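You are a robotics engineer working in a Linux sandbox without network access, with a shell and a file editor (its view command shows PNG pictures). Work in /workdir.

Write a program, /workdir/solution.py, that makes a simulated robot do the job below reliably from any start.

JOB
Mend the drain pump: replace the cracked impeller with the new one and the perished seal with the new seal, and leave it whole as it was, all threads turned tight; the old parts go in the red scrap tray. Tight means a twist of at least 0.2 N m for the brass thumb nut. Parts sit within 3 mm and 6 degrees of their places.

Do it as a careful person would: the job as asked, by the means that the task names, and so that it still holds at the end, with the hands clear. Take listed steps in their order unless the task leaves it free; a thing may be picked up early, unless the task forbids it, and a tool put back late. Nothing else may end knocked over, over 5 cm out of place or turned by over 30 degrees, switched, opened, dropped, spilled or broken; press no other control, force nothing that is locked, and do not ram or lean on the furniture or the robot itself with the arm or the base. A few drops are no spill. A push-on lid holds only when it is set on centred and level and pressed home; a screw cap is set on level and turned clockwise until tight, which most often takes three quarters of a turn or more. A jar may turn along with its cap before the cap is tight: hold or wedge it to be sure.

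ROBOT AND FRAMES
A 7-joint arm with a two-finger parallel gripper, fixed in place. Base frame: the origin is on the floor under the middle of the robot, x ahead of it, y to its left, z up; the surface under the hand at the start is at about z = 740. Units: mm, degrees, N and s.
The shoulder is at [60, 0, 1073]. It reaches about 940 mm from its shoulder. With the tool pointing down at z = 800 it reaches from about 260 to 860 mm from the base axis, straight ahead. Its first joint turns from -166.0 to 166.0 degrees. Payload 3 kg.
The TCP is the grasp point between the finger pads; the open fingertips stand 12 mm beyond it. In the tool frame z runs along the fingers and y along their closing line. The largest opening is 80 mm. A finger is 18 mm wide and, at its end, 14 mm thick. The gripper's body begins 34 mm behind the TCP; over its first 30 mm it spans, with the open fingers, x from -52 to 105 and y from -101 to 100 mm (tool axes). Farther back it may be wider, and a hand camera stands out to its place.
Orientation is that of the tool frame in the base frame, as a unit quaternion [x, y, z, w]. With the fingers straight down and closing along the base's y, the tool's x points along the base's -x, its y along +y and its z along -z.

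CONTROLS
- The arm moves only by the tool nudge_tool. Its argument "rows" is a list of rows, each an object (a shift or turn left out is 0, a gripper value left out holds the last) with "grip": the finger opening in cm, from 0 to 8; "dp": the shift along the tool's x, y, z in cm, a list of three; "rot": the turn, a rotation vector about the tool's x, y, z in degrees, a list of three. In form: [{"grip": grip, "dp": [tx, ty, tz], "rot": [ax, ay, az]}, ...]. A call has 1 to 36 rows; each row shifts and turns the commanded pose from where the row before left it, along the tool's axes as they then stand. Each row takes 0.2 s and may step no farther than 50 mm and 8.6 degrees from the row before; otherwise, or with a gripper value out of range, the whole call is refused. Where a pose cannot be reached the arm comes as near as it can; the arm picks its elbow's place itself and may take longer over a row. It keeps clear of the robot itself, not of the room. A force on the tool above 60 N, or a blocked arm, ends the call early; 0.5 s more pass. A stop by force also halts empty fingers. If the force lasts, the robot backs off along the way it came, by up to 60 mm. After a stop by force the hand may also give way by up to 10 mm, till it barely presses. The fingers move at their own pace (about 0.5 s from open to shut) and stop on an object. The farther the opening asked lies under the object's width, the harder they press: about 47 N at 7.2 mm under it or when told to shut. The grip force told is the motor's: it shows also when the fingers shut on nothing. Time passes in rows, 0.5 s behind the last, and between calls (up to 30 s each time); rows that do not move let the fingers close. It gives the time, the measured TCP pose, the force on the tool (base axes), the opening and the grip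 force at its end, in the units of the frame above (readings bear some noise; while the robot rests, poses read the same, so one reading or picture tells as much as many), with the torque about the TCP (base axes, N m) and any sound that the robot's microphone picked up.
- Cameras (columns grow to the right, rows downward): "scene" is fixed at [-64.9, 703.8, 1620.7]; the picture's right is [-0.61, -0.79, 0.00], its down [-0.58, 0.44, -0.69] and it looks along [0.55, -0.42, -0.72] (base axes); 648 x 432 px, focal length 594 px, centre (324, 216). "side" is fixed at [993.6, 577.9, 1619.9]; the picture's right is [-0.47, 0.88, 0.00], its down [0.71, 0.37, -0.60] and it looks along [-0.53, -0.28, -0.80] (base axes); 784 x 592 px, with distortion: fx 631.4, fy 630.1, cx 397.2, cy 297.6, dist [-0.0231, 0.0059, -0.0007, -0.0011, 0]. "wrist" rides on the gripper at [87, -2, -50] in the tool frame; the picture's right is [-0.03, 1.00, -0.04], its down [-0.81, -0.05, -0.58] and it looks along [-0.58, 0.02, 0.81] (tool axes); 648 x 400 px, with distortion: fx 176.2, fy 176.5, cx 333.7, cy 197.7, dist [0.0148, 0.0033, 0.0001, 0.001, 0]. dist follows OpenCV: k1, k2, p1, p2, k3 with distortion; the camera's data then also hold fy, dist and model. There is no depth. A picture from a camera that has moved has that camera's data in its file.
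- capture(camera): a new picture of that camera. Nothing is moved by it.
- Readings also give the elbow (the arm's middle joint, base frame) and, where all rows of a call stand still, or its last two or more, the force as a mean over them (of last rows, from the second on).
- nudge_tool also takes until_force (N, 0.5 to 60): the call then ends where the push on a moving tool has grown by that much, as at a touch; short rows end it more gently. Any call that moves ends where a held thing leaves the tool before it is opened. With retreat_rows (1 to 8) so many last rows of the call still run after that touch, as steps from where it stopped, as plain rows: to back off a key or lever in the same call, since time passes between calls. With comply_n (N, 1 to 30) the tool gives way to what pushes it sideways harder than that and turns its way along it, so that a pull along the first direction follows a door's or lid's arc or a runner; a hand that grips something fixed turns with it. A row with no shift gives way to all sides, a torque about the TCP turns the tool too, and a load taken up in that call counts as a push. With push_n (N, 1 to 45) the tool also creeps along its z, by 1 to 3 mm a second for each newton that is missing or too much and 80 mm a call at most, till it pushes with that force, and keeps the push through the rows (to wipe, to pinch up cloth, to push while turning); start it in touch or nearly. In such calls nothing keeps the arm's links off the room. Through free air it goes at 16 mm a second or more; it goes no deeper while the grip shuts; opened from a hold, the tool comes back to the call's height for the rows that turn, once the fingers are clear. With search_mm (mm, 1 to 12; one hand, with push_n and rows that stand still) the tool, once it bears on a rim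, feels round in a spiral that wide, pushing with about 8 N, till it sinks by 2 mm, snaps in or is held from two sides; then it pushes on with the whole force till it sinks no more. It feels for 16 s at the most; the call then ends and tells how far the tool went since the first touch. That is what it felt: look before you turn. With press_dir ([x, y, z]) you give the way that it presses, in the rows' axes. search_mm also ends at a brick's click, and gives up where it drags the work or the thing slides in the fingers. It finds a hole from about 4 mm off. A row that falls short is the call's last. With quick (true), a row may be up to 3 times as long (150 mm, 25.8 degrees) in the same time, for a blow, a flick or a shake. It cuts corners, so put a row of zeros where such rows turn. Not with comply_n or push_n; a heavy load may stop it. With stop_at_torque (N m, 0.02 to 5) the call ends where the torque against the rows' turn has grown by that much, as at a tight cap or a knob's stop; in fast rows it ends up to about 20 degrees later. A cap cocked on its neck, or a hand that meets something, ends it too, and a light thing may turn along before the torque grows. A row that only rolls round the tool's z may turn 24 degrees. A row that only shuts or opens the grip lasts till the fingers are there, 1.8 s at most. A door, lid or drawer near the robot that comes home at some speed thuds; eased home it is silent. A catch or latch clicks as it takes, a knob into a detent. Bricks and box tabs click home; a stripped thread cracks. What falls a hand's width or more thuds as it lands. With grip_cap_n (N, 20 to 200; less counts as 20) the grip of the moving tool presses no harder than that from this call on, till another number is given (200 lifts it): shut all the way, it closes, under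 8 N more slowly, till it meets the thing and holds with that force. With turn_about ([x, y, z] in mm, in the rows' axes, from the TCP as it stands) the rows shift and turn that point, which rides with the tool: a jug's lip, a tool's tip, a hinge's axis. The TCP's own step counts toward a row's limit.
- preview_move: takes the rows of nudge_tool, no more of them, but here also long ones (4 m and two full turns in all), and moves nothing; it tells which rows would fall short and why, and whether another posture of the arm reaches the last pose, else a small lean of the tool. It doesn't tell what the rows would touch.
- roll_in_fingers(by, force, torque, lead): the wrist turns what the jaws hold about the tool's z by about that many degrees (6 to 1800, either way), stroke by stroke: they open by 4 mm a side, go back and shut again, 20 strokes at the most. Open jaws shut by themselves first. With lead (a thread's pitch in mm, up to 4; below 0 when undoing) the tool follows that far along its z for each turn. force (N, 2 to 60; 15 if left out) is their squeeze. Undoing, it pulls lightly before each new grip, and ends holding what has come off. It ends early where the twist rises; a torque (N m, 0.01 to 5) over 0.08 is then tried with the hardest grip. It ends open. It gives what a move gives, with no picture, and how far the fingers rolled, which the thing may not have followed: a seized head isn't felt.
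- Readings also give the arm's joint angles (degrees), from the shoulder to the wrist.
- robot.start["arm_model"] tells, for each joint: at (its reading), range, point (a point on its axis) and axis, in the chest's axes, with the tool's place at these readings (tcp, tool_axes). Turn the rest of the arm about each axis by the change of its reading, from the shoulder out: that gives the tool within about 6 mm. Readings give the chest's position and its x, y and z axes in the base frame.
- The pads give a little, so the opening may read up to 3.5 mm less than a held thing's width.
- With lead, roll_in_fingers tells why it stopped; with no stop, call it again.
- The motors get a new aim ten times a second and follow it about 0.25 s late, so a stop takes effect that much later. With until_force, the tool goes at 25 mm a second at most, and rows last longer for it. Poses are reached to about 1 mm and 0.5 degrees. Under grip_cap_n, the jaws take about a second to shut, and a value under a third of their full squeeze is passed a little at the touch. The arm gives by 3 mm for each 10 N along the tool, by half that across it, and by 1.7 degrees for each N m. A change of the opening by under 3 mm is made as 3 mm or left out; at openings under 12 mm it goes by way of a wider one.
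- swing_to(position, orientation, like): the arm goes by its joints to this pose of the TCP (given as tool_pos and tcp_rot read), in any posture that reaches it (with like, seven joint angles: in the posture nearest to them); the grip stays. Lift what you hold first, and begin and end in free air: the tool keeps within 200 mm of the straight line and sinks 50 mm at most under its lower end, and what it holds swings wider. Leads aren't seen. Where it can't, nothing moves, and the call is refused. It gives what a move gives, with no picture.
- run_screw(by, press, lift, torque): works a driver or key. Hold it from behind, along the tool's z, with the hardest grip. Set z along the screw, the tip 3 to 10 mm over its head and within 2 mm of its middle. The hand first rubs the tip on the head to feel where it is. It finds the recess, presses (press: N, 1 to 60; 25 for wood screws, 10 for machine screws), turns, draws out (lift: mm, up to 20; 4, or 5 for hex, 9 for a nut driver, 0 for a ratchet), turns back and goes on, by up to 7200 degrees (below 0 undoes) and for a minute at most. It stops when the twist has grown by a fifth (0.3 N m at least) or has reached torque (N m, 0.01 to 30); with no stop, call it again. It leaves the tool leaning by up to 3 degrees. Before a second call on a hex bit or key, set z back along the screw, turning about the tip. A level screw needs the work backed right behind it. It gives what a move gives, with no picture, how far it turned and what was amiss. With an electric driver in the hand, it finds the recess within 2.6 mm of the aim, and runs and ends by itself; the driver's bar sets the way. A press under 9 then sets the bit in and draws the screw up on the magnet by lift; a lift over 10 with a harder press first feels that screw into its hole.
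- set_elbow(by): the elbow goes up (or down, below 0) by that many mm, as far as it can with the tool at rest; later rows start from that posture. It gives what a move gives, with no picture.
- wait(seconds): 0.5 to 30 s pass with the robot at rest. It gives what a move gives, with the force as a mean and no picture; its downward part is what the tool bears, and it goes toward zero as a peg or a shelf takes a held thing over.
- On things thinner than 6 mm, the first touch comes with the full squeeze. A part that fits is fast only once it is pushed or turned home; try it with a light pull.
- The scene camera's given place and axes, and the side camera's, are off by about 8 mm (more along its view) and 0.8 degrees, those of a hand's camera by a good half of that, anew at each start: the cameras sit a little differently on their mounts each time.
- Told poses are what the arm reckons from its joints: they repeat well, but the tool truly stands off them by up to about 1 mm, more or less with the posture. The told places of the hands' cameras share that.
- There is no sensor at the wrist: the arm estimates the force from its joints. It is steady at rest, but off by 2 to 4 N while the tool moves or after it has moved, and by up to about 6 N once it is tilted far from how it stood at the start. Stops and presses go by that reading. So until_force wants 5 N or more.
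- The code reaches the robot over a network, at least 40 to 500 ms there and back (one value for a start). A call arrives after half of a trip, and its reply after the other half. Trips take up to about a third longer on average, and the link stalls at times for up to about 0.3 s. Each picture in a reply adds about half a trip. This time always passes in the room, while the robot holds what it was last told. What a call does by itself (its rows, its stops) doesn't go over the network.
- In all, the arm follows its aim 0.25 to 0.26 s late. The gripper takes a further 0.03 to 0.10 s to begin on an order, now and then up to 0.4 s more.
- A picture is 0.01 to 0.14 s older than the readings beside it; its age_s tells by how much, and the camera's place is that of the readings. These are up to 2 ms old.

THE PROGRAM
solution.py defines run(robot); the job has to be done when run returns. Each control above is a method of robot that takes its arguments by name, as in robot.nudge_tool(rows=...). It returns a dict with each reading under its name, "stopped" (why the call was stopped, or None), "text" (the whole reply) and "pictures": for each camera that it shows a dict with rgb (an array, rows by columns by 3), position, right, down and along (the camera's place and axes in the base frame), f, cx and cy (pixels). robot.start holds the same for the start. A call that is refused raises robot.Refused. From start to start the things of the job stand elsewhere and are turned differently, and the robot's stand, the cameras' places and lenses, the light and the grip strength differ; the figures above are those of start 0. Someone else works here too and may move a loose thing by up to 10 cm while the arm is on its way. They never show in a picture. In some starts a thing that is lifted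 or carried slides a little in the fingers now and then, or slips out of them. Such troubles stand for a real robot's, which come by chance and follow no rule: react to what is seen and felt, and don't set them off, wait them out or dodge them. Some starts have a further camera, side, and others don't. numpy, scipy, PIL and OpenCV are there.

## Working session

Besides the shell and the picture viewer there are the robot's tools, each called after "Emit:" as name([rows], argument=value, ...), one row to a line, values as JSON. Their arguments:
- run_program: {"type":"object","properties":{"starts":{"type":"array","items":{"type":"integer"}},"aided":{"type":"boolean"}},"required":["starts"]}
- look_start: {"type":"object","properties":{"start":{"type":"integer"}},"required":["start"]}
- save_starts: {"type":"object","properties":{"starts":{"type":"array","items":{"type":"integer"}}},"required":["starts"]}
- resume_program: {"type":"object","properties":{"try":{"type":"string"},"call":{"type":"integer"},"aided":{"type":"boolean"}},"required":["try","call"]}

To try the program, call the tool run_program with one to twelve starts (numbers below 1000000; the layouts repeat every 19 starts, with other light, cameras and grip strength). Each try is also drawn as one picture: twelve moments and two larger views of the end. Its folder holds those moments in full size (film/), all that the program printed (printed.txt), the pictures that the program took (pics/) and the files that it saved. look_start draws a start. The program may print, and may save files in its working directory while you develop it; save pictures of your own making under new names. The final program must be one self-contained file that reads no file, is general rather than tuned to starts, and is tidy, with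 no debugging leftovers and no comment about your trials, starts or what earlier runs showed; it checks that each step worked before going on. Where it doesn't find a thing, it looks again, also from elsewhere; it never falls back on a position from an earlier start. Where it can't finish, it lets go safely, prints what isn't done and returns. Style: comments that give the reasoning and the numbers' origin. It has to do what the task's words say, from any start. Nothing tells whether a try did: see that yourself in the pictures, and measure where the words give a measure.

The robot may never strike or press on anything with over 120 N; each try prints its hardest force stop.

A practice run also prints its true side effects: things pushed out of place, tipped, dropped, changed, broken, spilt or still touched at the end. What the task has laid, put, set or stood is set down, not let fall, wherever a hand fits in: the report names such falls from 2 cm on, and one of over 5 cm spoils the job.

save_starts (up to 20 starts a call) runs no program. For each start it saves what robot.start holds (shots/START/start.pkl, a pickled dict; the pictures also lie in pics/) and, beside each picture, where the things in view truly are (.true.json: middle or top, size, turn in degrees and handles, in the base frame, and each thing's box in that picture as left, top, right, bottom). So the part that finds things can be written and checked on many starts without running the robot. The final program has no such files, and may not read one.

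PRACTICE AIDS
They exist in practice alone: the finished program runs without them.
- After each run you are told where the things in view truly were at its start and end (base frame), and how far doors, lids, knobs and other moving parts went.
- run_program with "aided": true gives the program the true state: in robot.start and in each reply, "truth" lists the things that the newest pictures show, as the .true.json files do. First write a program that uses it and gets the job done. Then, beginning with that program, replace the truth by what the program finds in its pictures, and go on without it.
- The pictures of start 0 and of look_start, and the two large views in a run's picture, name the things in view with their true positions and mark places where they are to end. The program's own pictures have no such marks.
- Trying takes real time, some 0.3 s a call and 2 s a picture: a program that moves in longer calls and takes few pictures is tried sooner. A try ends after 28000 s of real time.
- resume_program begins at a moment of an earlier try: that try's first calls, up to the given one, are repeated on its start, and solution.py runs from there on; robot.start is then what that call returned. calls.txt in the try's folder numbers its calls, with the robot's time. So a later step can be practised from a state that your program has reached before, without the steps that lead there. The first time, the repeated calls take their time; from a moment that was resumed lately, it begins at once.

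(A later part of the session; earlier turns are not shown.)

Emit:
run_program(starts=[0], aided=true)

```text
start 0: the program ran to its end; ended at 38 s after 26 calls; force stops 2, the hardest at 282 N; side effects: none; picture: runs/002_start0/film.png
truly, at the start (base frame, mm): drain pump middle [444.0, 399.0, 794.0], turned -72.0 degrees; new impeller middle [480.0, 152.0, 757.0], turned -2.0 degrees; new seal middle [544.0, 35.0, 756.0], turned -79.0 degrees; pump cover middle [444.0, 399.0, 845.0], turned -72.0 degrees; brass thumb nut middle [427.0, 450.0, 840.0], turned -72.0 degrees; brass thumb nut middle [461.0, 348.0, 840.0], turned -72.0 degrees; pump scrap top [548.0, 588.0, 744.0], turned -133.0 degrees; peaches jar middle [337.0, 182.0, 803.0], turned 137.0 degrees; spares board middle [498.0, 27.0, 746.0], turned -79.0 degrees
truly, at the end (base frame, mm): drain pump middle [444.0, 399.0, 794.0], turned -72.0 degrees; new impeller middle [460.0, 232.0, 757.0], turned 6.0 degrees; new seal middle [544.0, 35.0, 756.0], turned -79.0 degrees; pump cover middle [444.0, 399.0, 845.0], turned -72.0 degrees; brass thumb nut middle [427.0, 450.0, 840.0], turned -72.0 degrees; brass thumb nut middle [461.0, 348.0, 840.0], turned -72.0 degrees; perished seal middle [444.0, 399.0, 822.0], turned -72.0 degrees; pump scrap top [548.0, 588.0, 744.0], turned -133.0 degrees; spares board middle [498.0, 26.0, 746.0], turned -79.0 degrees; peaches jar middle [313.0, 193.0, 803.0], turned 146.0 degrees; brown carton back wall middle [394.0, 170.0, 598.0], turned to 178.0 degrees (shut 90.0, open 0.0); brown carton back bottom flap middle [362.0, 253.0, 598.0], turned to 0.0 degrees (shut 90.0, open 0.0)
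truly, parts that move: brown carton back bottom flap turns from 90 (shut) to 0 (open) degrees: 0 at the start, 0 to 0 on the way, 0 at the end; brown carton back wall turns from 90 (shut) to 0 (open) degrees: 178 at the start, 178 to 178 on the way, 178 at the end
he tool's z of": [10.0, -320.0]}
go [ 480.  152. 1007.] | t 16.9 p [479.6, 153.1, 1006.5] rpy [-0.35 -0.34  0.46] F [0.8, 0.5, 0.3] T [-0.09, 0.21, 0.03] w 79.9 g 0.1 q7 19.1 stop None {"joints allow a turn about the tool's z of": [100.0, -230.0]}
go [ 480.  152. 1007.] | t 21.9 p [480.1, 151.2, 1006.5] rpy [  0.25  -0.21 170.02] F [1.7, 0.7, 0.1] T [-0.12, 0.11, 0.04] w 79.9 g 0.1 q7 -147.5 stop None {"joints allow a turn about the tool's z of": [270.0, -60.0]}
go [480. 152. 762.] | t 23.9 p [479.4, 153.0, 761.9] rpy [-9.000e-02 -2.400e-01  1.699e+02] F [-0.1, -0.2, 0.6] T [-0.06, -0.07, 0.06] w 79.9 g 0.1 q7 -160.1 stop None {"joints allow a turn about the tool's z of": [320.0, -110.0]}
[437.02360524 158.96864196 739.60237021]
go [437.  159.  779.6] | t 26.6 p [442.4, 160.1, 785.2] rpy [ -0.75  26.87 169.44] F [0.6, -0.1, 0.9] T [-0.02, 0.06, 0.08] w 79.9 g 0.1 q7 -133.5 stop stopped in row 4: the force on the tool passed its limit at 114 N (the readings are from after the stop); the commanded pose is now the measured one {"joints allow a turn about the tool's z of": [300.0, -130.0], 'stops so far': '1, the hardest at 114 N', 'stopped in row 4': 'the force on the tool passed its limit at 114 N (the readings are from after the stop); the commanded pose is now the measured one'}
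go [437.  159.  739.6] | t 27.5 p [442.1, 159.1, 772.6] rpy [ -0.48  26.67 169.51] F [0.1, -1.6, 0.1] T [0.14, -0.21, 0.28] w 79.9 g 0.1 q7 -132.0 stop stopped in row 2: the force on the tool passed its limit at 282 N (the readings are from after the stop); the commanded pose is now the measured one {"joints allow a turn about the tool's z of": [290.0, -130.0], 'the forearm leant on something, up to 48 N': '', 'stops so far': '2, the hardest at 282 N', 'stopped in row 2': 'the force on the tool passed its limit at 282 N (the readings are from after the stop); the commanded pose is now the measured one'}
go [544.  35. 776.] | t 31.9 p [543.8, 35.3, 775.6] rpy [ 3.5000e-01 -8.0000e-02  1.6967e+02] F [0.8, 0.3, 0.1] T [0.02, 0.05, 0.07] w 79.9 g 0.1 q7 -195.4 stop None {"joints allow a turn about the tool's z of": [330.0, -90.0], 'stops so far': '2, the hardest at 282 N'}
[502.01650096  41.99665298 748.51717598]
go [502.   42.  748.5] | t 36.5 p [503.9, 42.1, 760.9] rpy [-1.5000e-01  3.0600e+01  1.7032e+02] F [1.8, -1.7, 41.2] T [0.38, -0.11, 0.17] w 79.9 g 0.0 q7 -47.8 stop None {"joints allow a turn about the tool's z of": [220.0, -210.0], 'stops so far': '2, the hardest at 282 N'}
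```

```bash
cd /workdir && ls -R runs/002_start0 | head -70; head -c 3500 runs/002_start0/printed.txt; cat runs/002_start0/calls.txt | cut -c1-150 | head -12
```

```text
runs/002_start0:
c0.pkl
c1.pkl
calls.txt
film
film.png
i0.pkl
i1.pkl
pics
printed.txt
s0.pkl
s1.pkl
solution.py

runs/002_start0/film:
00_0s.png
01_5s.png
02_5s.png
03_10s.png
04_17s.png
05_17s.png
06_24s.png
07_24s.png
08_29s.png
09_35s.png
10_35s.png
11_38s.png

runs/002_start0/pics:
000_scene.json
000_scene.png
000_side.json
000_side.png
000_wrist.json
000_wrist.png
006_wrist.json
006_wrist.png
009_wrist.json
009_wrist.png
018_wrist.json
018_wrist.png
022_wrist.json
022_wrist.png
027_wrist.json
027_wrist.png
031_wrist.json
031_wrist.png
/workdir/runs/002_start0
<class 'list'> ['drain pump', 'new impeller', 'new seal', 'pump cover', 'brass thumb nut', 'brass thumb nut', 'pump scrap', 'peaches jar', 'spares board']
go [444. 399. 995.] | t 3.1 p [444.3, 399.0, 994.7] rpy [-0.05 -0.34 17.83] F [0.3, -0.5, -0.5] T [0.04, 0.02, 0.03] w 79.9 g 0.1 q7 30.8 stop None {"joints allow a turn about the tool's z of": [90.0, -240.0]}
dict_keys(['stopped', 'text', 'time', 'tool_pos', 'tcp_rot', 'contact_force', 'torque', 'width', 'gripper_force', 'joint angles', 'elbow', "joints allow a turn about the tool's z of", 'chest position', 'chest axes', 'truth', 'pictures']) dict_keys([]) time: 3.1
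tool_pos: [444.3, 399.0, 994.7]
tcp_rot: [-0.155, 0.988, 0.0, 0.003]
contact_force: [0.3, -0.5, -0.5]
torque: [0.04, 0.02, 0.03]
width: 79.9
gripper_force: 0.1
joint angles: [23.6, 6.4, 22.8, 123.0, -3.4, 50.9, 30.8]
elbow: [148.9, 74.1, 1379.2]
joints allow a turn about the tool's z of: [90.0, -240.0]
chest position: [-0.0, 0.2, 1073.1]
chest axes: [[1.0, 0.0, 0.0], [0.0, 1.0, 0.0], [0.0, 0.0, 1.0]] 1.8062822818756104
go [444. 399. 995.] | t 4.7 p [443.6, 399.8, 994.5] rpy [ 0.07  0.45 18.3 ] F [0.6, -0.3, -0.1] T [0.04, 0.11, 0.04] w 79.9 g 0.1 q7 30.0 stop None {"joints allow a turn about the tool's z of": [90.0, -240.0]}
go [444. 399. 995.] | t 5.4 p [444.0, 397.9, 995.2] rpy [-0.02 -0.11 17.83] F [0.2, -0.3, 1.1] T [0.06, 0.04, 0.06] w 79.9 g 0.1 q7 30.5 stop None {"joints allow a turn about the tool's z of": [90.0, -240.0]}
go [444. 399. 880.] | t 6.6 p [444.1, 399.9, 880.6] rpy [-0.02 -0.11 17.83] F [0.3, 0.3, 1.5] T [0.02, -0.05, 0.11] w 79.9 g 0.0 q7 35.8 stop None {"joints allow a turn about the tool's z of": [90.0, -270.0]}
dict_keys(['stopped', 'text', 'taken', 'truth', 'pictures']) taken
[483.92219677 412.28694672 842.47457886]
go [483.9 412.3 882.5] | t 8.1 p [482.6, 413.0, 882.4] rpy [-0.28 30.08 18.03] F [0.6, 1.7, 1.6] T [-0.3, 0.07, 0.01] w 79.9 g 0.1 q7 25.9 stop None {"joints allow a turn about the tool's z of": [100.0, -260.0]}
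go [483.9 412.3 842.5] | t 8.8 p [485.6, 411.9, 841.9] rpy [ 0.2  30.38 18.3 ] F [1.6, 1.8, 1.4] T [-0.08, 0.18, -0.08] w 79.9 g 0.0 q7 25.2 stop None {"joints allow a turn about the tool's z of": [100.0, -260.0]}
go [444. 399. 995.] | t 10.4 p [442.1, 398.2, 995.1] rpy [ 0.32 -0.17 17.94] F [0.1, -0.8, 1.4] T [0.04, 0.0, 0.08] w 79.9 g 0.3 q7 30.3 stop None {"joints allow a turn about the tool's z of": [90.0, -240.0]}
go [ 480.  152. 1007.] | t 13.9 p [480.1, 152.5, 1007.7] rpy [ 8.00e-02  2.40e-01 -9.04e+01] F [0.7, 0.3, 0.2] T [0.04, -0.02, -0.04] w 79.9 g 0.0 q7 107.2 stop None {"joints allow a turn about the tool's z of": [10.0, -320.0]}
go [ 480.  152. 1007.] | t 16.9 p [479.6, 153.1, 1006.5] rpy [-0.35 -0.34  0.46] F [0.8, 0.5, 0.3] T [-0.09, 0.21, 0.03] w 79.9 g 0.1 q7 19.1 stop None {"joints allow a turn about the tool's z of": [100.0, -230.0]}
go [ 480.  152. 1007.] | t 21.9 p [480.1, 151.2, 1006.5] rpy [  0.25  -0.21 170.02] F [1.7, 0.7, 0.1] T [-0.12, 0.11, 0.04] w 79.9 g 0.1 q7 -147.5 stop None {"joints allow a turn about the tool's z of": [270.0, -60.0]}
go [480. 152. 762.] | t 23.9 p [479.4, 153.0, 761.9] rpy [-9.000e-02 -2.400e-01  1.699e+02] F [-0.1, -0.2, 0.6] T [-0.06, -0.07, 0.06] w 79.9 g 0.1 q7 -160.1 stop None {"joints allow a turn about the tool's z of": [320.0, -110.0]}
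[437.02360524 158.96864196 739.60237021]
go [437.  159.  779.6] | t 26.6 p [442.4, 160.1, 785.2] rpy [ -0.75  26.87 169.44] F [0.6, -0.1, 0.9] T [-0.02, 0.06, 0.1 3.1 s nudge_tool
2 4.7 s nudge_tool
3 5.4 s nudge_tool
4 6.6 s nudge_tool
5 6.7 s capture
6 8.1 s nudge_tool
7 8.8 s nudge_tool
8 8.9 s capture
9 10.4 s nudge_tool
10 13.9 s nudge_tool
11 16.9 s nudge_tool
12 21.9 s nudge_tool
```

View /workdir/runs/002_start0/film.png

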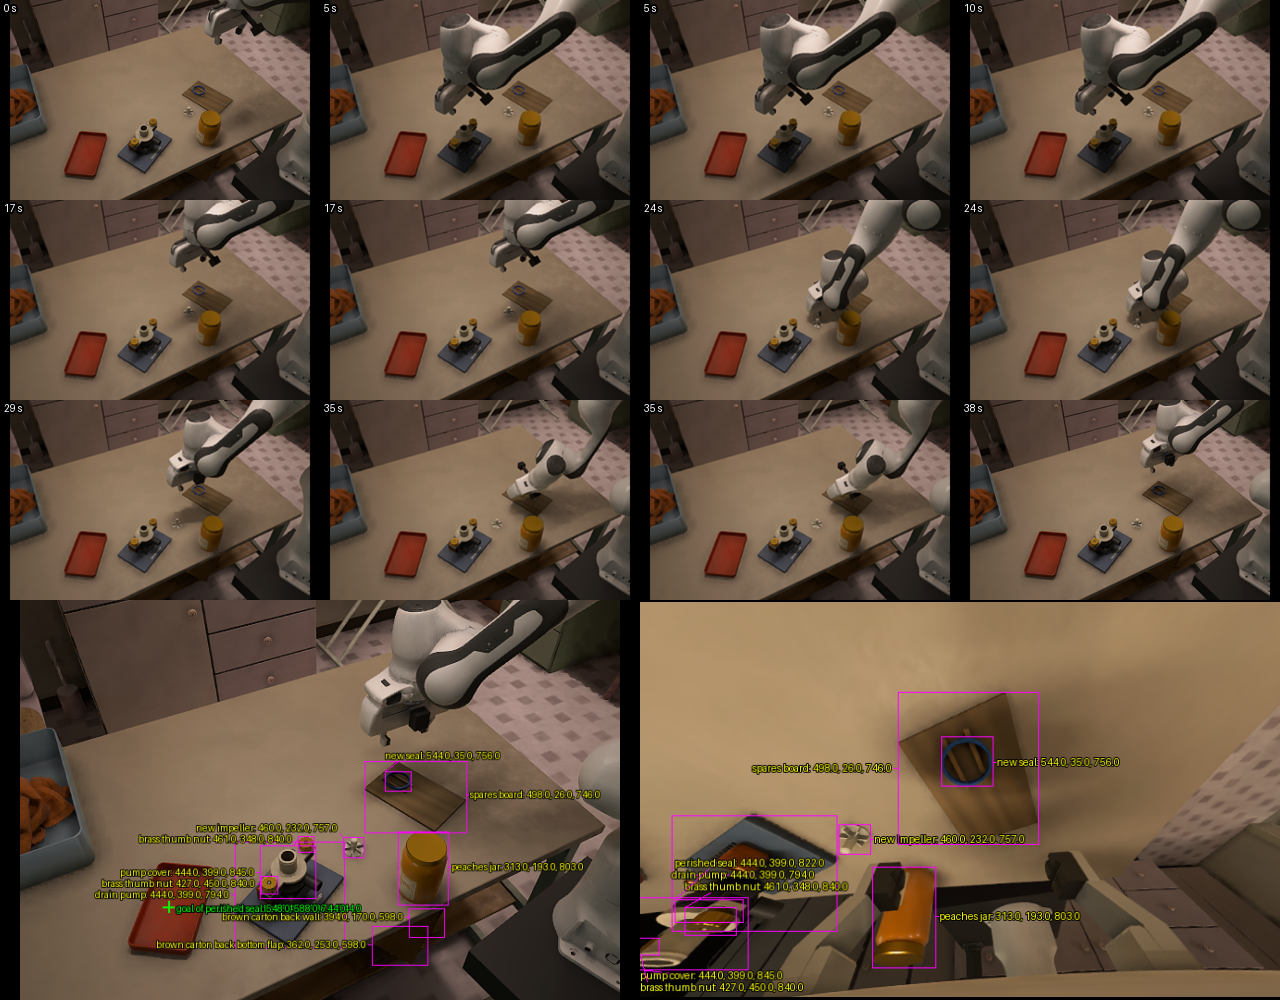

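```bash
cd /workdir && cat > dev/mont.py <<'EOF'
import sys,pickle,cv2,numpy as np
def load(f):
    if f.endswith('.pkl'):
        d=pickle.load(open(f,'rb')); d=d.get('rep',d); p=list(d['pictures'].values())[0] if 'pictures' in d else d
        return np.array(p['rgb'])[:,:,::-1]
    return cv2.imread(f)
def mont(ims,cols,out,labels=None):
    H=max(i.shape[0] for i in ims);W=max(i.shape[1] for i in ims)
    o=np.zeros((H*((len(ims)+cols-1)//cols),W*cols,3),np.uint8)
    for i,im in enumerate(ims):
        im=im.copy()
        if labels: cv2.putText(im,str(labels[i]),(4,16),0,.55,(255,255,255),1,cv2.LINE_AA)
        o[(i//cols)*H:(i//cols)*H+im.shape[0],(i%cols)*W:(i%cols)*W+im.shape[1]]=im
    cv2.imwrite(out,o)
if __name__=='__main__':
    out,cols,sc,crop=sys.argv[1],int(sys.argv[2]),float(sys.argv[3]),sys.argv[4]
    import os
    gam=float(os.environ.get('GAM',1))
    ims=[]
    for f in sys.argv[5:]:
        im=load(f)
        if crop!='-':
            x0,y0,x1,y1=map(int,crop.split(','));im=im[y0:y1,x0:x1]
        im=(255*(im/255.)**gam).astype(np.uint8)
        ims.append(cv2.resize(im,None,fx=sc,fy=sc,interpolation=cv2.INTER_CUBIC if sc>1 else cv2.INTER_AREA))
    mont(ims,cols,out,[f.split('/')[-1][:-4] for f in sys.argv[5:]])
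EOF
R=runs/002_start0; GAM=0.7 python3 dev/mont.py tmp/a.png 2 2 130,0,530,300 $R/c0.pkl $R/c1.pkl $R/s0.pkl $R/i0.pkl
```

```text
(no output)
```

View /workdir/tmp/a.png

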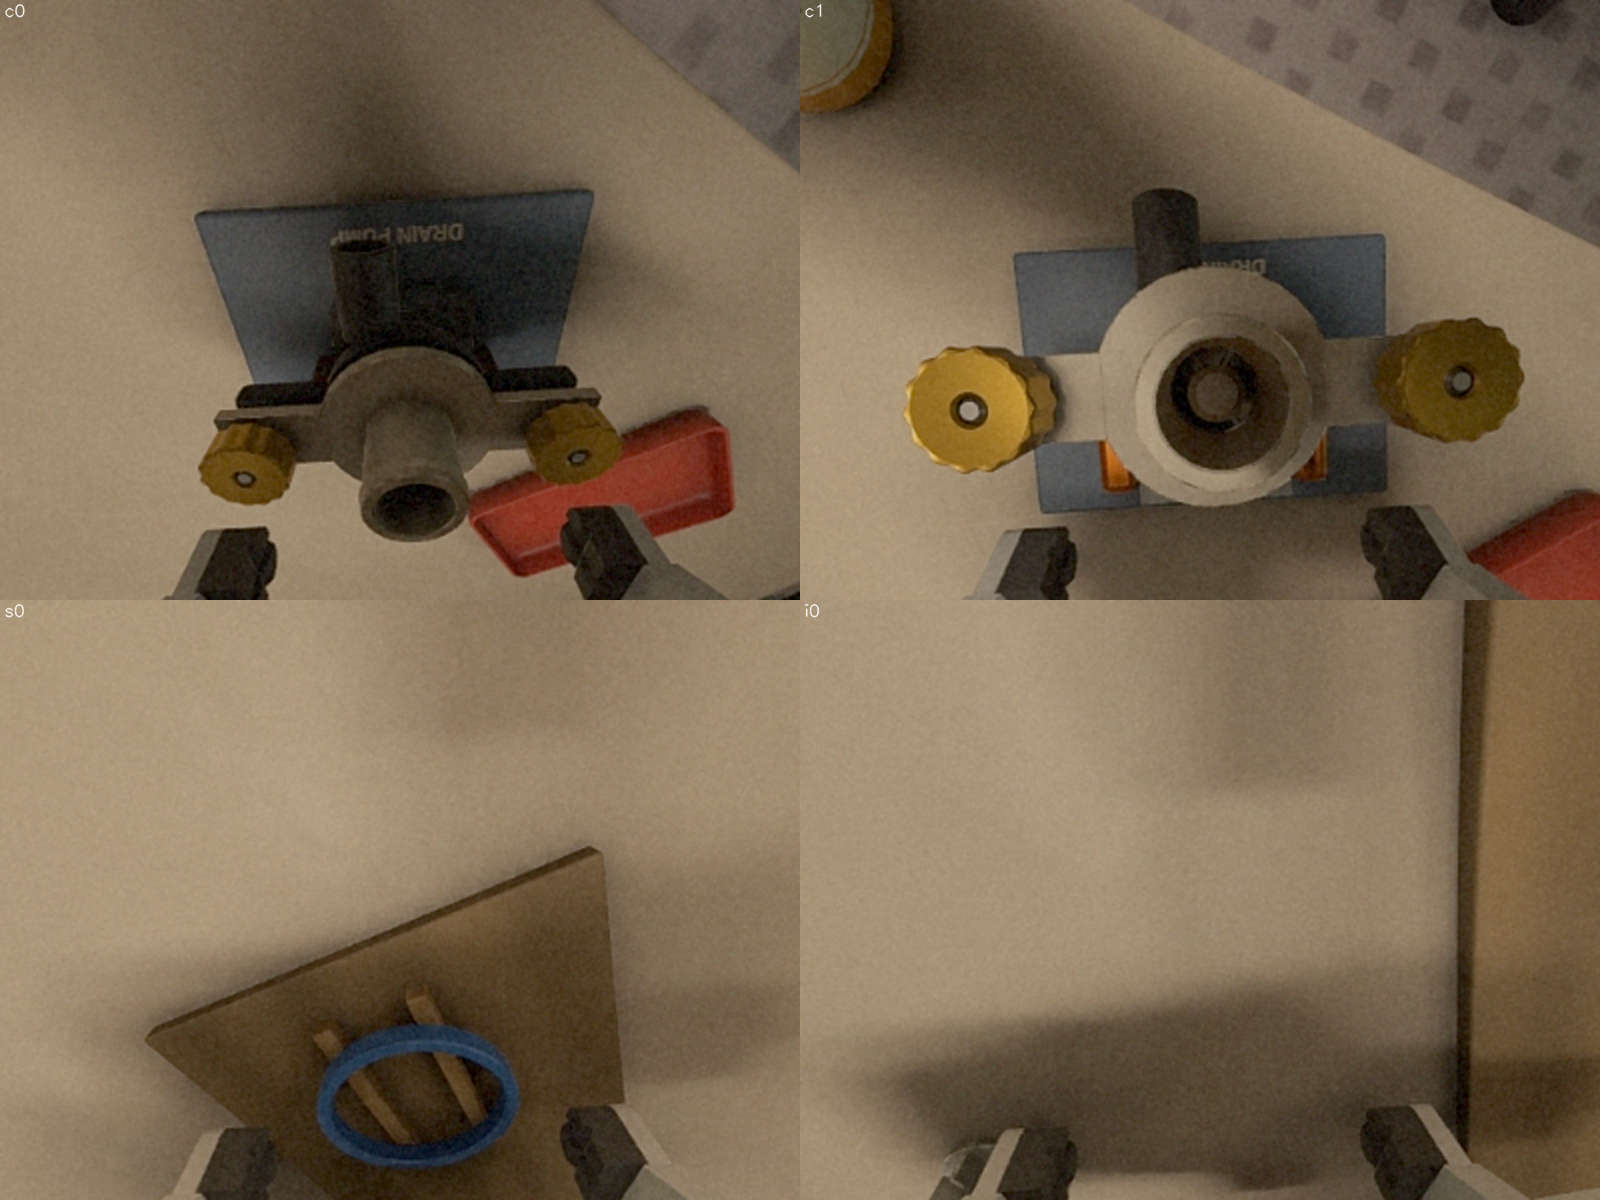

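```bash
cd /workdir && cat > dev/base0.py <<'EOF'
import numpy as np, pickle, time, os
from scipy.spatial.transform import Rotation as Rot
import cv2
np.set_printoptions(suppress=True,precision=2,linewidth=200)
def down(yaw, pitch=0.0):
    return Rot.from_euler('z',yaw,degrees=True).as_matrix()@np.diag([-1.,1,-1])@Rot.from_euler('y',pitch,degrees=True).as_matrix()
STD=('time','tool_pos','tcp_rot','contact_force','torque','width','gripper_force','joint angles','stopped','text','pictures','elbow','chest position','chest axes','truth','arm_model',"joints allow a turn about the tool's z of")
class Arm:
    def __init__(s,robot):
        s.r=robot; st=robot.start
        s.truth=st.get('truth')
        if 'tool_pos' not in st: st=robot.wait(seconds=0.5)
        s.take(st); s.sync()
    def sync(s): s.cp,s.cR=s.p.copy(),s.R.copy()
    def take(s,rep):
        s.last=rep
        s.p=np.array(rep['tool_pos'],float); s.R=Rot.from_quat(rep['tcp_rot']).as_matrix()
        return rep
    def rows(s,p,R,step=40,ang=8,grip=None):
        rv=Rot.from_matrix(s.cR.T@R).as_rotvec(degrees=True)
        d=np.array(p,float)-s.cp
        n=int(max(1,np.ceil(np.linalg.norm(d)/step),np.ceil(np.linalg.norm(rv)/ang)))
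        out=[];Rc=s.cR.copy();dR=Rot.from_rotvec(rv/n,degrees=True).as_matrix()
        for i in range(n):
            row={'dp':(Rc.T@d/n/10).tolist(),'rot':(rv/n).tolist()}
            if grip is not None: row['grip']=grip/10
            out.append(row);Rc=Rc@dR
        return out
    def go(s,p,R=None,step=40,ang=8,grip=None,say=False,**kw):
        R=s.cR if R is None else R
        rows=s.rows(p,R,step,ang,grip)
        s.cp,s.cR=np.array(p,float),R
        for i in range(0,len(rows),36):
            rep=s.take(s.r.nudge_tool(rows=rows[i:i+36],**kw))
            if rep['stopped']: s.sync(); break
        if say or rep['stopped']: s.say('go %s'%np.round(p,1))
        return rep
    def say(s,t=''):
        r=s.last
        print(t,'| t',r['time'],'p',r['tool_pos'],'rpy',np.round(Rot.from_matrix(s.R@np.diag([-1.,1,-1])).as_euler('xyz',degrees=True),1),'F',r['contact_force'],'T',r['torque'],'w',r['width'],'g',r['gripper_force'],'q7',r['joint angles'][6],{k:v for k,v in r.items() if k not in STD} or '')
    def jaw(s,w,n=1,**kw):
        return s.take(s.r.nudge_tool(rows=[{'grip':w/10}]+[{}]*(n-1),**kw))
    def snap(s,name,cam='wrist'):
        rep=s.r.capture(camera=cam)
        s.truth=rep.get('truth')
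        pickle.dump(dict(rep=rep,last={k:v for k,v in s.last.items() if k!='pictures'}),open(f'{name}.pkl','wb'))
        return rep
    def tell(s,*names):
        for t in s.truth or []:
            if any(n in t['name'] for n in names): print('    TRUE',{k:v for k,v in t.items() if k not in('box','boxes')})
def things(truth,name):
    return [x for x in truth if x['name']==name]
EOF
cat > dev/e2.py <<'EOF'
def run(robot):
    a=Arm(robot); T=robot.start['truth']
    cov=things(T,'pump cover')[0]; c=np.array(cov['centre']); yaw=cov['yaw']+90
    nuts=[np.array(t['centre']) for t in things(T,'brass thumb nut')]
    n=nuts[0]
    a.go(n+[0,0,150],down(yaw+90),grip=45,say=True)
    a.go(n+[0,0,40],say=True)
    a.snap('n0')
    a.go(n+[0,0,7],step=10,say=True,until_force=10)
    a.snap('n1')
    a.jaw(0,2);a.say('shut')
    a.snap('n2')
    for k in range(4):
        t0=time.time()
        r=a.take(robot.roll_in_fingers(by=-360,force=30,torque=1.0,lead=-1.5)); a.say('roll %.1f'%(time.time()-t0)); a.sync()
        a.snap(f'r{k}'); a.tell('nut','drain')
        if r['gripper_force']>5: break
EOF
cat dev/base0.py dev/e2.py > solution.py
```

```text
(no output)
```

Emit:
run_program(starts=[0], aided=true)

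```text
start 0: the program ran to its end; ended at 180 s after 15 calls; force stops 0; side effects: the hand isn't clear of pump cover; pump nut0 was turned back after it was tightened; picture: runs/003_start0/film.png
truly, at the start (base frame, mm): drain pump middle [444.0, 399.0, 794.0], turned -72.0 degrees; new impeller middle [480.0, 152.0, 757.0], turned -2.0 degrees; new seal middle [544.0, 35.0, 756.0], turned -79.0 degrees; pump cover middle [444.0, 399.0, 845.0], turned -72.0 degrees; brass thumb nut middle [427.0, 450.0, 840.0], turned -72.0 degrees; brass thumb nut middle [461.0, 348.0, 840.0], turned -72.0 degrees; pump scrap top [548.0, 588.0, 744.0], turned -133.0 degrees; peaches jar middle [337.0, 182.0, 803.0], turned 137.0 degrees; spares board middle [498.0, 27.0, 746.0], turned -79.0 degrees
truly, at the end (base frame, mm): drain pump middle [442.0, 400.0, 794.0], turned -71.0 degrees; new impeller middle [480.0, 152.0, 757.0], turned -2.0 degrees; new seal middle [544.0, 35.0, 756.0], turned -79.0 degrees; pump cover middle [441.0, 399.0, 845.0], turned -70.0 degrees; brass thumb nut middle [424.0, 450.0, 843.0], turned -65.0 degrees; brass thumb nut middle [460.0, 349.0, 840.0], turned -70.0 degrees; perished seal middle [441.0, 399.0, 822.0], turned -70.0 degrees; pump scrap top [548.0, 588.0, 744.0], turned -133.0 degrees; red scrap tray middle [548.0, 588.0, 752.0], turned -133.0 degrees; peaches jar middle [337.0, 182.0, 803.0], turned 137.0 degrees; brown carton back bottom flap middle [362.0, 253.0, 598.0], turned to 0.0 degrees (shut 90.0, open 0.0); brown carton back wall middle [394.0, 170.0, 598.0], turned to 178.0 degrees (shut 90.0, open 0.0); spares board middle [498.0, 27.0, 746.0], turned -79.0 degrees
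truly, parts that move: brown carton back bottom flap turns from 90 (shut) to 0 (open) degrees: 0 at the start, 0 to 0 on the way, 0 at the end; brown carton back wall turns from 90 (shut) to 0 (open) degrees: 178 at the start, 178 to 178 on the way, 178 at the end
06], 'fingers rolled': -360.0, 'strokes': 7}
    TRUE {'name': 'drain pump', 'centre': [443.0, 399.0, 794.0], 'size': [176.0, 127.0, 108.0], 'yaw': -71.0, 'tilt': 0, 'foot_top_z': [740.0, 848.0]}
    TRUE {'name': 'brass thumb nut', 'centre': [426.0, 450.0, 841.0], 'size': [28.0, 28.0, 17.0], 'yaw': -70.0, 'tilt': 0, 'foot_top_z': [832.0, 849.0]}
    TRUE {'name': 'brass thumb nut', 'centre': [460.0, 348.0, 840.0], 'size': [28.0, 28.0, 17.0], 'yaw': -71.0, 'tilt': 0, 'foot_top_z': [831.0, 848.0]}
roll 55.6 | t 113.4 p [424.4, 450.2, 857.0] rpy [   0.4   -0.4 -105.5] F [1.0, -0.4, -1.1] T [0.06, 0.2, 0.1] w 42.2 g 0.0 q7 -176.8 {'mean force': [1.0, -0.41, -1.05], 'fingers rolled': -360.0, 'strokes': 3}
    TRUE {'name': 'drain pump', 'centre': [442.0, 399.0, 794.0], 'size': [176.0, 127.0, 108.0], 'yaw': -71.0, 'tilt': 0, 'foot_top_z': [740.0, 848.0]}
    TRUE {'name': 'brass thumb nut', 'centre': [425.0, 450.0, 842.0], 'size': [28.0, 28.0, 17.0], 'yaw': -68.0, 'tilt': 0, 'foot_top_z': [833.0, 850.0]}
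    TRUE {'name': 'brass thumb nut', 'centre': [460.0, 348.0, 840.0], 'size': [28.0, 28.0, 17.0], 'yaw': -70.0, 'tilt': 0, 'foot_top_z': [831.0, 848.0]}
roll 50.4 | t 147.0 p [424.1, 450.6, 858.3] rpy [   0.3    0.  -105.4] F [1.9, -0.2, 0.2] T [0.0, 0.2, 0.08] w 42.2 g 0.0 q7 -176.0 {'mean force': [1.9, -0.25, 0.18], 'fingers rolled': -360.0, 'strokes': 3}
    TRUE {'name': 'drain pump', 'centre': [442.0, 399.0, 794.0], 'size': [176.0, 127.0, 108.0], 'yaw': -71.0, 'tilt': 0, 'foot_top_z': [740.0, 848.0]}
    TRUE {'name': 'brass thumb nut', 'centre': [425.0, 450.0, 843.0], 'size': [28.0, 28.0, 17.0], 'yaw': -67.0, 'tilt': 0, 'foot_top_z': [834.0, 851.0]}
    TRUE {'name': 'brass thumb nut', 'centre': [460.0, 348.0, 840.0], 'size': [28.0, 28.0, 17.0], 'yaw': -70.0, 'tilt': 0, 'foot_top_z': [831.0, 848.0]}
roll 50.3 | t 180.0 p [423.1, 450.1, 859.4] rpy [   0.1    0.1 -105.4] F [0.7, 0.7, 0.4] T [-0.06, -0.02, -0.04] w 41.9 g 0.1 q7 -175.7 {'mean force': [0.68, 0.72, 0.35], 'fingers rolled': -360.0, 'strokes': 3}
    TRUE {'name': 'drain pump', 'centre': [442.0, 400.0, 794.0], 'size': [176.0, 127.0, 108.0], 'yaw': -71.0, 'tilt': 0, 'foot_top_z': [740.0, 848.0]}
    TRUE {'name': 'brass thumb nut', 'centre': [424.0, 450.0, 843.0], 'size': [28.0, 28.0, 17.0], 'yaw': -65.0, 'tilt': 0, 'foot_top_z': [835.0, 852.0]}
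    TRUE {'name': 'brass thumb nut', 'centre': [460.0, 349.0, 840.0], 'size': [28.0, 28.0, 17.0], 'yaw': -70.0, 'tilt': 0, 'foot_top_z': [831.0, 848.0]}
```

```bash
cd /workdir; head -c 1800 runs/003_start0/printed.txt; R=runs/003_start0; GAM=0.7 python3 dev/mont.py tmp/a.png 2 2.5 190,150,470,370 $R/n1.pkl $R/n2.pkl $R/r0.pkl $R/r3.pkl
```

```text
go [427. 450. 990.] | t 3.4 p [426.4, 450.3, 989.6] rpy [  0.2   0.1 108.2] F [-0.2, 0.3, -0.5] T [-0.09, -0.07, 0.24] w 44.9 g 0.1 q7 -54.8 
go [427. 450. 880.] | t 4.6 p [426.6, 450.5, 880.4] rpy [  0.1   0.1 108. ] F [1.1, 0.8, 1.6] T [-0.1, 0.12, 0.01] w 44.9 g 0.1 q7 -51.5 
go [427. 450. 847.] | t 6.6 p [426.8, 450.0, 847.4] rpy [  0.1   0.1 108. ] F [0.8, -0.6, 1.2] T [-0.05, 0.1, 0.06] w 44.9 g 0.0 q7 -50.5 
shut | t 7.8 p [426.5, 449.8, 847.5] rpy [  0.1   0.1 108. ] F [0.3, 0.3, 1.0] T [-0.12, 0.25, 0.12] w 27.7 g 47.1 q7 -50.5 {'mean force': [-0.17, -1.08, 1.32]}
roll 141.9 | t 79.8 p [425.1, 450.2, 855.1] rpy [  -0.7   -0.5 -106.1] F [0.6, 0.4, 0.0] T [-0.02, 0.12, 0.16] w 64.4 g 0.0 q7 -179.2 {'mean force': [0.57, 0.48, -0.06], 'fingers rolled': -360.0, 'strokes': 7}
    TRUE {'name': 'drain pump', 'centre': [443.0, 399.0, 794.0], 'size': [176.0, 127.0, 108.0], 'yaw': -71.0, 'tilt': 0, 'foot_top_z': [740.0, 848.0]}
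    TRUE {'name': 'brass thumb nut', 'centre': [426.0, 450.0, 841.0], 'size': [28.0, 28.0, 17.0], 'yaw': -70.0, 'tilt': 0, 'foot_top_z': [832.0, 849.0]}
    TRUE {'name': 'brass thumb nut', 'centre': [460.0, 348.0, 840.0], 'size': [28.0, 28.0, 17.0], 'yaw': -71.0, 'tilt': 0, 'foot_top_z': [831.0, 848.0]}
roll 55.6 | t 113.4 p [424.4, 450.2, 857.0] rpy [   0.4   -0.4 -105.5] F [1.0, -0.4, -1.1] T [0.06, 0.2, 0.1] w 42.2 g 0.0 q7 -176.8 {'mean force': [1.0, -0.41, -1.05], 'fingers rolled': -360.0, 'strokes': 3}
    TRUE {'name': 'drain pump', 'centre': [442.0, 399.0, 794.0], 'size': [176.0, 127.0, 108.0], 'yaw': -71.0, 'tilt': 0, 'foot_top_z': [740.0, 848.0]}
    TRUE {'name': 'brass thumb nut', 'centre': [425.0, 450.0, 842.0], 'size': [28.0, 28.0, 17.0], 'yaw': -68.0, 'tilt': 0, 'foot_top_z': [833.0, 850.0]}
    TRUE {'name': 'brass thumb nut', 'ce
```

View /workdir/tmp/a.png

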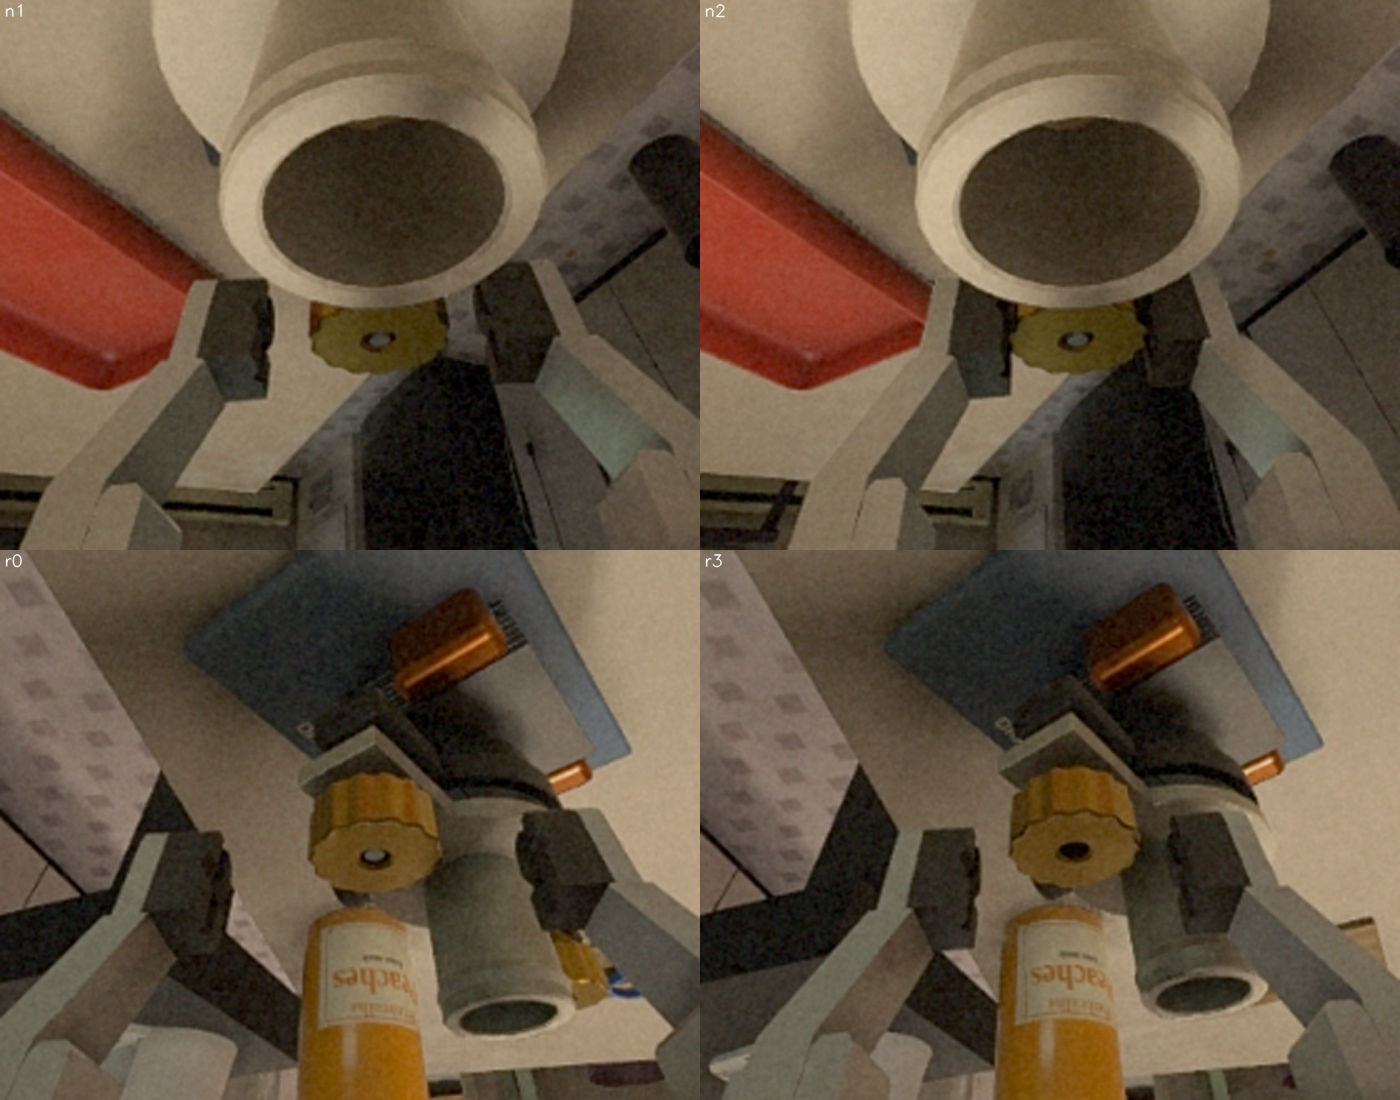

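```bash
cd /workdir && cat > dev/e3.py <<'EOF'
def run(robot):
    a=Arm(robot); T=robot.start['truth']
    cov=things(T,'pump cover')[0]; c=np.array(cov['centre']); yaw=cov['yaw']+90
    nuts=[np.array(t['centre']) for t in things(T,'brass thumb nut')]
    n=nuts[0]
    a.go(n+[0,0,150],down(-35),grip=40,say=True)
    a.go(n+[0,0,30],say=True)
    a.go(n+[0,0,9],step=10,say=True,until_force=10,grip=36)
    for k in range(12):
        t0=time.time()
        rows=[{'grip':0}]+[{'rot':[0,0,-24],'dp':[0,0,-0.1*24/360]}]*12+[{},{}]
        a.take(robot.nudge_tool(rows=rows)); a.say('turn')
        if k>=3:
            f0=a.last['contact_force'][2]
            a.take(robot.nudge_tool(rows=[{'dp':[0,0,-.15]},{},{},{}])); a.say('pull')
            a.snap(f'p{k}'); print([ (t['centre'],t['yaw'],t['foot_top_z'],t['tilt']) for t in a.truth if 'nut' in t['name'] or 'drain' in t['name']])
            pre=[{'dp':[0,0,.15]},{}]
        else: pre=[]
        rows=pre+[{'grip':3.5},{'dp':[0,0,-1.2]},{}]+[{'rot':[0,0,24]}]*12+[{'dp':[0,0,1.2]},{}]
        a.take(robot.nudge_tool(rows=rows)); a.say('back %.1f'%(time.time()-t0))
EOF
cat dev/base0.py dev/e3.py > solution.py
```

```text
(no output)
```

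Emit:
run_program(starts=[0], aided=true)

```text
start 0: the program ran to its end; ended at 120 s after 45 calls; force stops 0; side effects: the hand isn't clear of pump cover; picture: runs/004_start0/film.png
truly, at the start (base frame, mm): drain pump middle [444.0, 399.0, 794.0], turned -72.0 degrees; new impeller middle [480.0, 152.0, 757.0], turned -2.0 degrees; new seal middle [544.0, 35.0, 756.0], turned -79.0 degrees; pump cover middle [444.0, 399.0, 845.0], turned -72.0 degrees; brass thumb nut middle [427.0, 450.0, 840.0], turned -72.0 degrees; brass thumb nut middle [461.0, 348.0, 840.0], turned -72.0 degrees; pump scrap top [548.0, 588.0, 744.0], turned -133.0 degrees; peaches jar middle [337.0, 182.0, 803.0], turned 137.0 degrees; spares board middle [498.0, 27.0, 746.0], turned -79.0 degrees
truly, at the end (base frame, mm): drain pump middle [444.0, 399.0, 794.0], turned -72.0 degrees; new impeller middle [480.0, 152.0, 757.0], turned -2.0 degrees; new seal middle [544.0, 35.0, 756.0], turned -79.0 degrees; pump cover middle [444.0, 399.0, 845.0], turned -72.0 degrees; brass thumb nut middle [427.0, 451.0, 846.0], turned 131.0 degrees; brass thumb nut middle [460.0, 348.0, 840.0], turned -72.0 degrees; perished seal middle [444.0, 399.0, 822.0], turned -72.0 degrees; pump scrap top [548.0, 588.0, 744.0], turned -133.0 degrees; red scrap tray middle [548.0, 588.0, 752.0], turned -133.0 degrees; peaches jar middle [337.0, 182.0, 803.0], turned 137.0 degrees; brown carton back bottom flap middle [362.0, 253.0, 598.0], turned to 0.0 degrees (shut 90.0, open 0.0); brown carton back wall middle [394.0, 170.0, 598.0], turned to 178.0 degrees (shut 90.0, open 0.0); spares board middle [498.0, 27.0, 746.0], turned -79.0 degrees
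truly, parts that move: brown carton back bottom flap turns from 90 (shut) to 0 (open) degrees: 0 at the start, 0 to 0 on the way, 0 at the end; brown carton back wall turns from 90 (shut) to 0 (open) degrees: 178 at the start, 178 to 178 on the way, 178 at the end
 0.0 q7 100.2 
turn | t 84.4 p [425.8, 449.3, 861.0] rpy [  -0.2   -0.1 -106.7] F [-3.5, 0.5, 0.1] T [-0.32, 0.19, -0.07] w 27.1 g 46.6 q7 -164.1 {'mean force': [-3.34, 0.29, 0.05]}
pull | t 85.8 p [426.3, 449.3, 862.2] rpy [  -0.2   -0.1 -106.7] F [-3.9, 1.0, -0.8] T [-0.4, 0.04, -0.05] w 27.1 g 47.5 q7 -164.1 {'mean force': [-3.88, 1.01, -0.84]}
[([443.0, 399.0, 794.0], -72.0, [740.0, 848.0], 0), ([427.0, 450.0, 849.0], 4.0, [840.0, 857.0], 0), ([460.0, 348.0, 840.0], -72.0, [831.0, 848.0], 0)]
back 14.9 | t 90.5 p [427.0, 449.9, 860.4] rpy [  0.3   0.2 -34.8] F [0.5, -0.3, 0.3] T [0.01, 0.06, -0.01] w 35.0 g 0.1 q7 100.1 
turn | t 94.3 p [425.9, 449.2, 861.4] rpy [  -0.5   -0.2 -106.6] F [-4.5, -1.7, 0.3] T [-0.04, 0.08, 0.11] w 27.1 g 46.9 q7 -164.2 {'mean force': [-4.26, -1.78, 0.19]}
pull | t 95.7 p [426.2, 449.3, 862.9] rpy [  -0.5   -0.2 -106.6] F [-4.4, -1.2, -1.5] T [0.12, 0.08, 0.05] w 27.1 g 46.8 q7 -164.2 {'mean force': [-4.63, -1.4, -1.48]}
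[([443.0, 399.0, 794.0], -72.0, [740.0, 848.0], 0), ([427.0, 450.0, 848.0], -80.0, [840.0, 857.0], 1), ([460.0, 348.0, 840.0], -72.0, [831.0, 848.0], 0)]
back 15.5 | t 100.3 p [427.3, 449.5, 861.4] rpy [  0.3   0.2 -34.9] F [0.9, 0.1, 0.6] T [-0.15, 0.0, 0.1] w 35.0 g 0.0 q7 100.4 
turn | t 104.1 p [425.7, 449.1, 863.3] rpy [   0.    -0.2 -106.8] F [-3.7, -0.9, 0.0] T [-0.01, 0.19, 0.07] w 26.4 g 47.1 q7 -163.7 {'mean force': [-3.3, -1.2, 0.13]}
pull | t 105.5 p [426.2, 449.2, 864.3] rpy [   0.    -0.2 -106.8] F [-3.5, -0.7, -1.6] T [-0.1, 0.15, 0.04] w 26.4 g 46.9 q7 -163.7 {'mean force': [-3.56, -0.69, -1.59]}
[([444.0, 399.0, 794.0], -72.0, [740.0, 848.0], 0), ([427.0, 451.0, 849.0], -152.0, [840.0, 857.0], 0), ([460.0, 348.0, 840.0], -72.0, [831.0, 848.0], 0)]
back 15.1 | t 110.0 p [426.6, 449.2, 862.9] rpy [  0.1   0.1 -34.9] F [1.0, -0.2, -0.8] T [0.08, 0.09, -0.02] w 35.6 g 0.2 q7 100.4 
turn | t 113.7 p [426.0, 449.7, 864.9] rpy [  -0.3    0.1 -106.7] F [-4.0, -0.6, 0.1] T [0.04, 0.1, -0.05] w 27.1 g 47.2 q7 -163.9 {'mean force': [-3.86, -0.77, 0.05]}
pull | t 115.1 p [426.4, 449.5, 866.3] rpy [  -0.3    0.2 -106.7] F [-2.0, 0.9, -0.6] T [-0.06, 0.14, -0.05] w 27.1 g 47.1 q7 -163.9 {'mean force': [-2.08, 0.99, -0.61]}
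[([444.0, 399.0, 794.0], -72.0, [740.0, 848.0], 0), ([427.0, 450.0, 849.0], 133.0, [841.0, 858.0], 0), ([460.0, 348.0, 840.0], -72.0, [831.0, 848.0], 0)]
back 13.4 | t 119.8 p [427.1, 449.8, 864.1] rpy [  0.1   0.  -34.9] F [0.5, 1.0, -0.6] T [-0.1, 0.05, 0.12] w 35.0 g 0.0 q7 100.7
```

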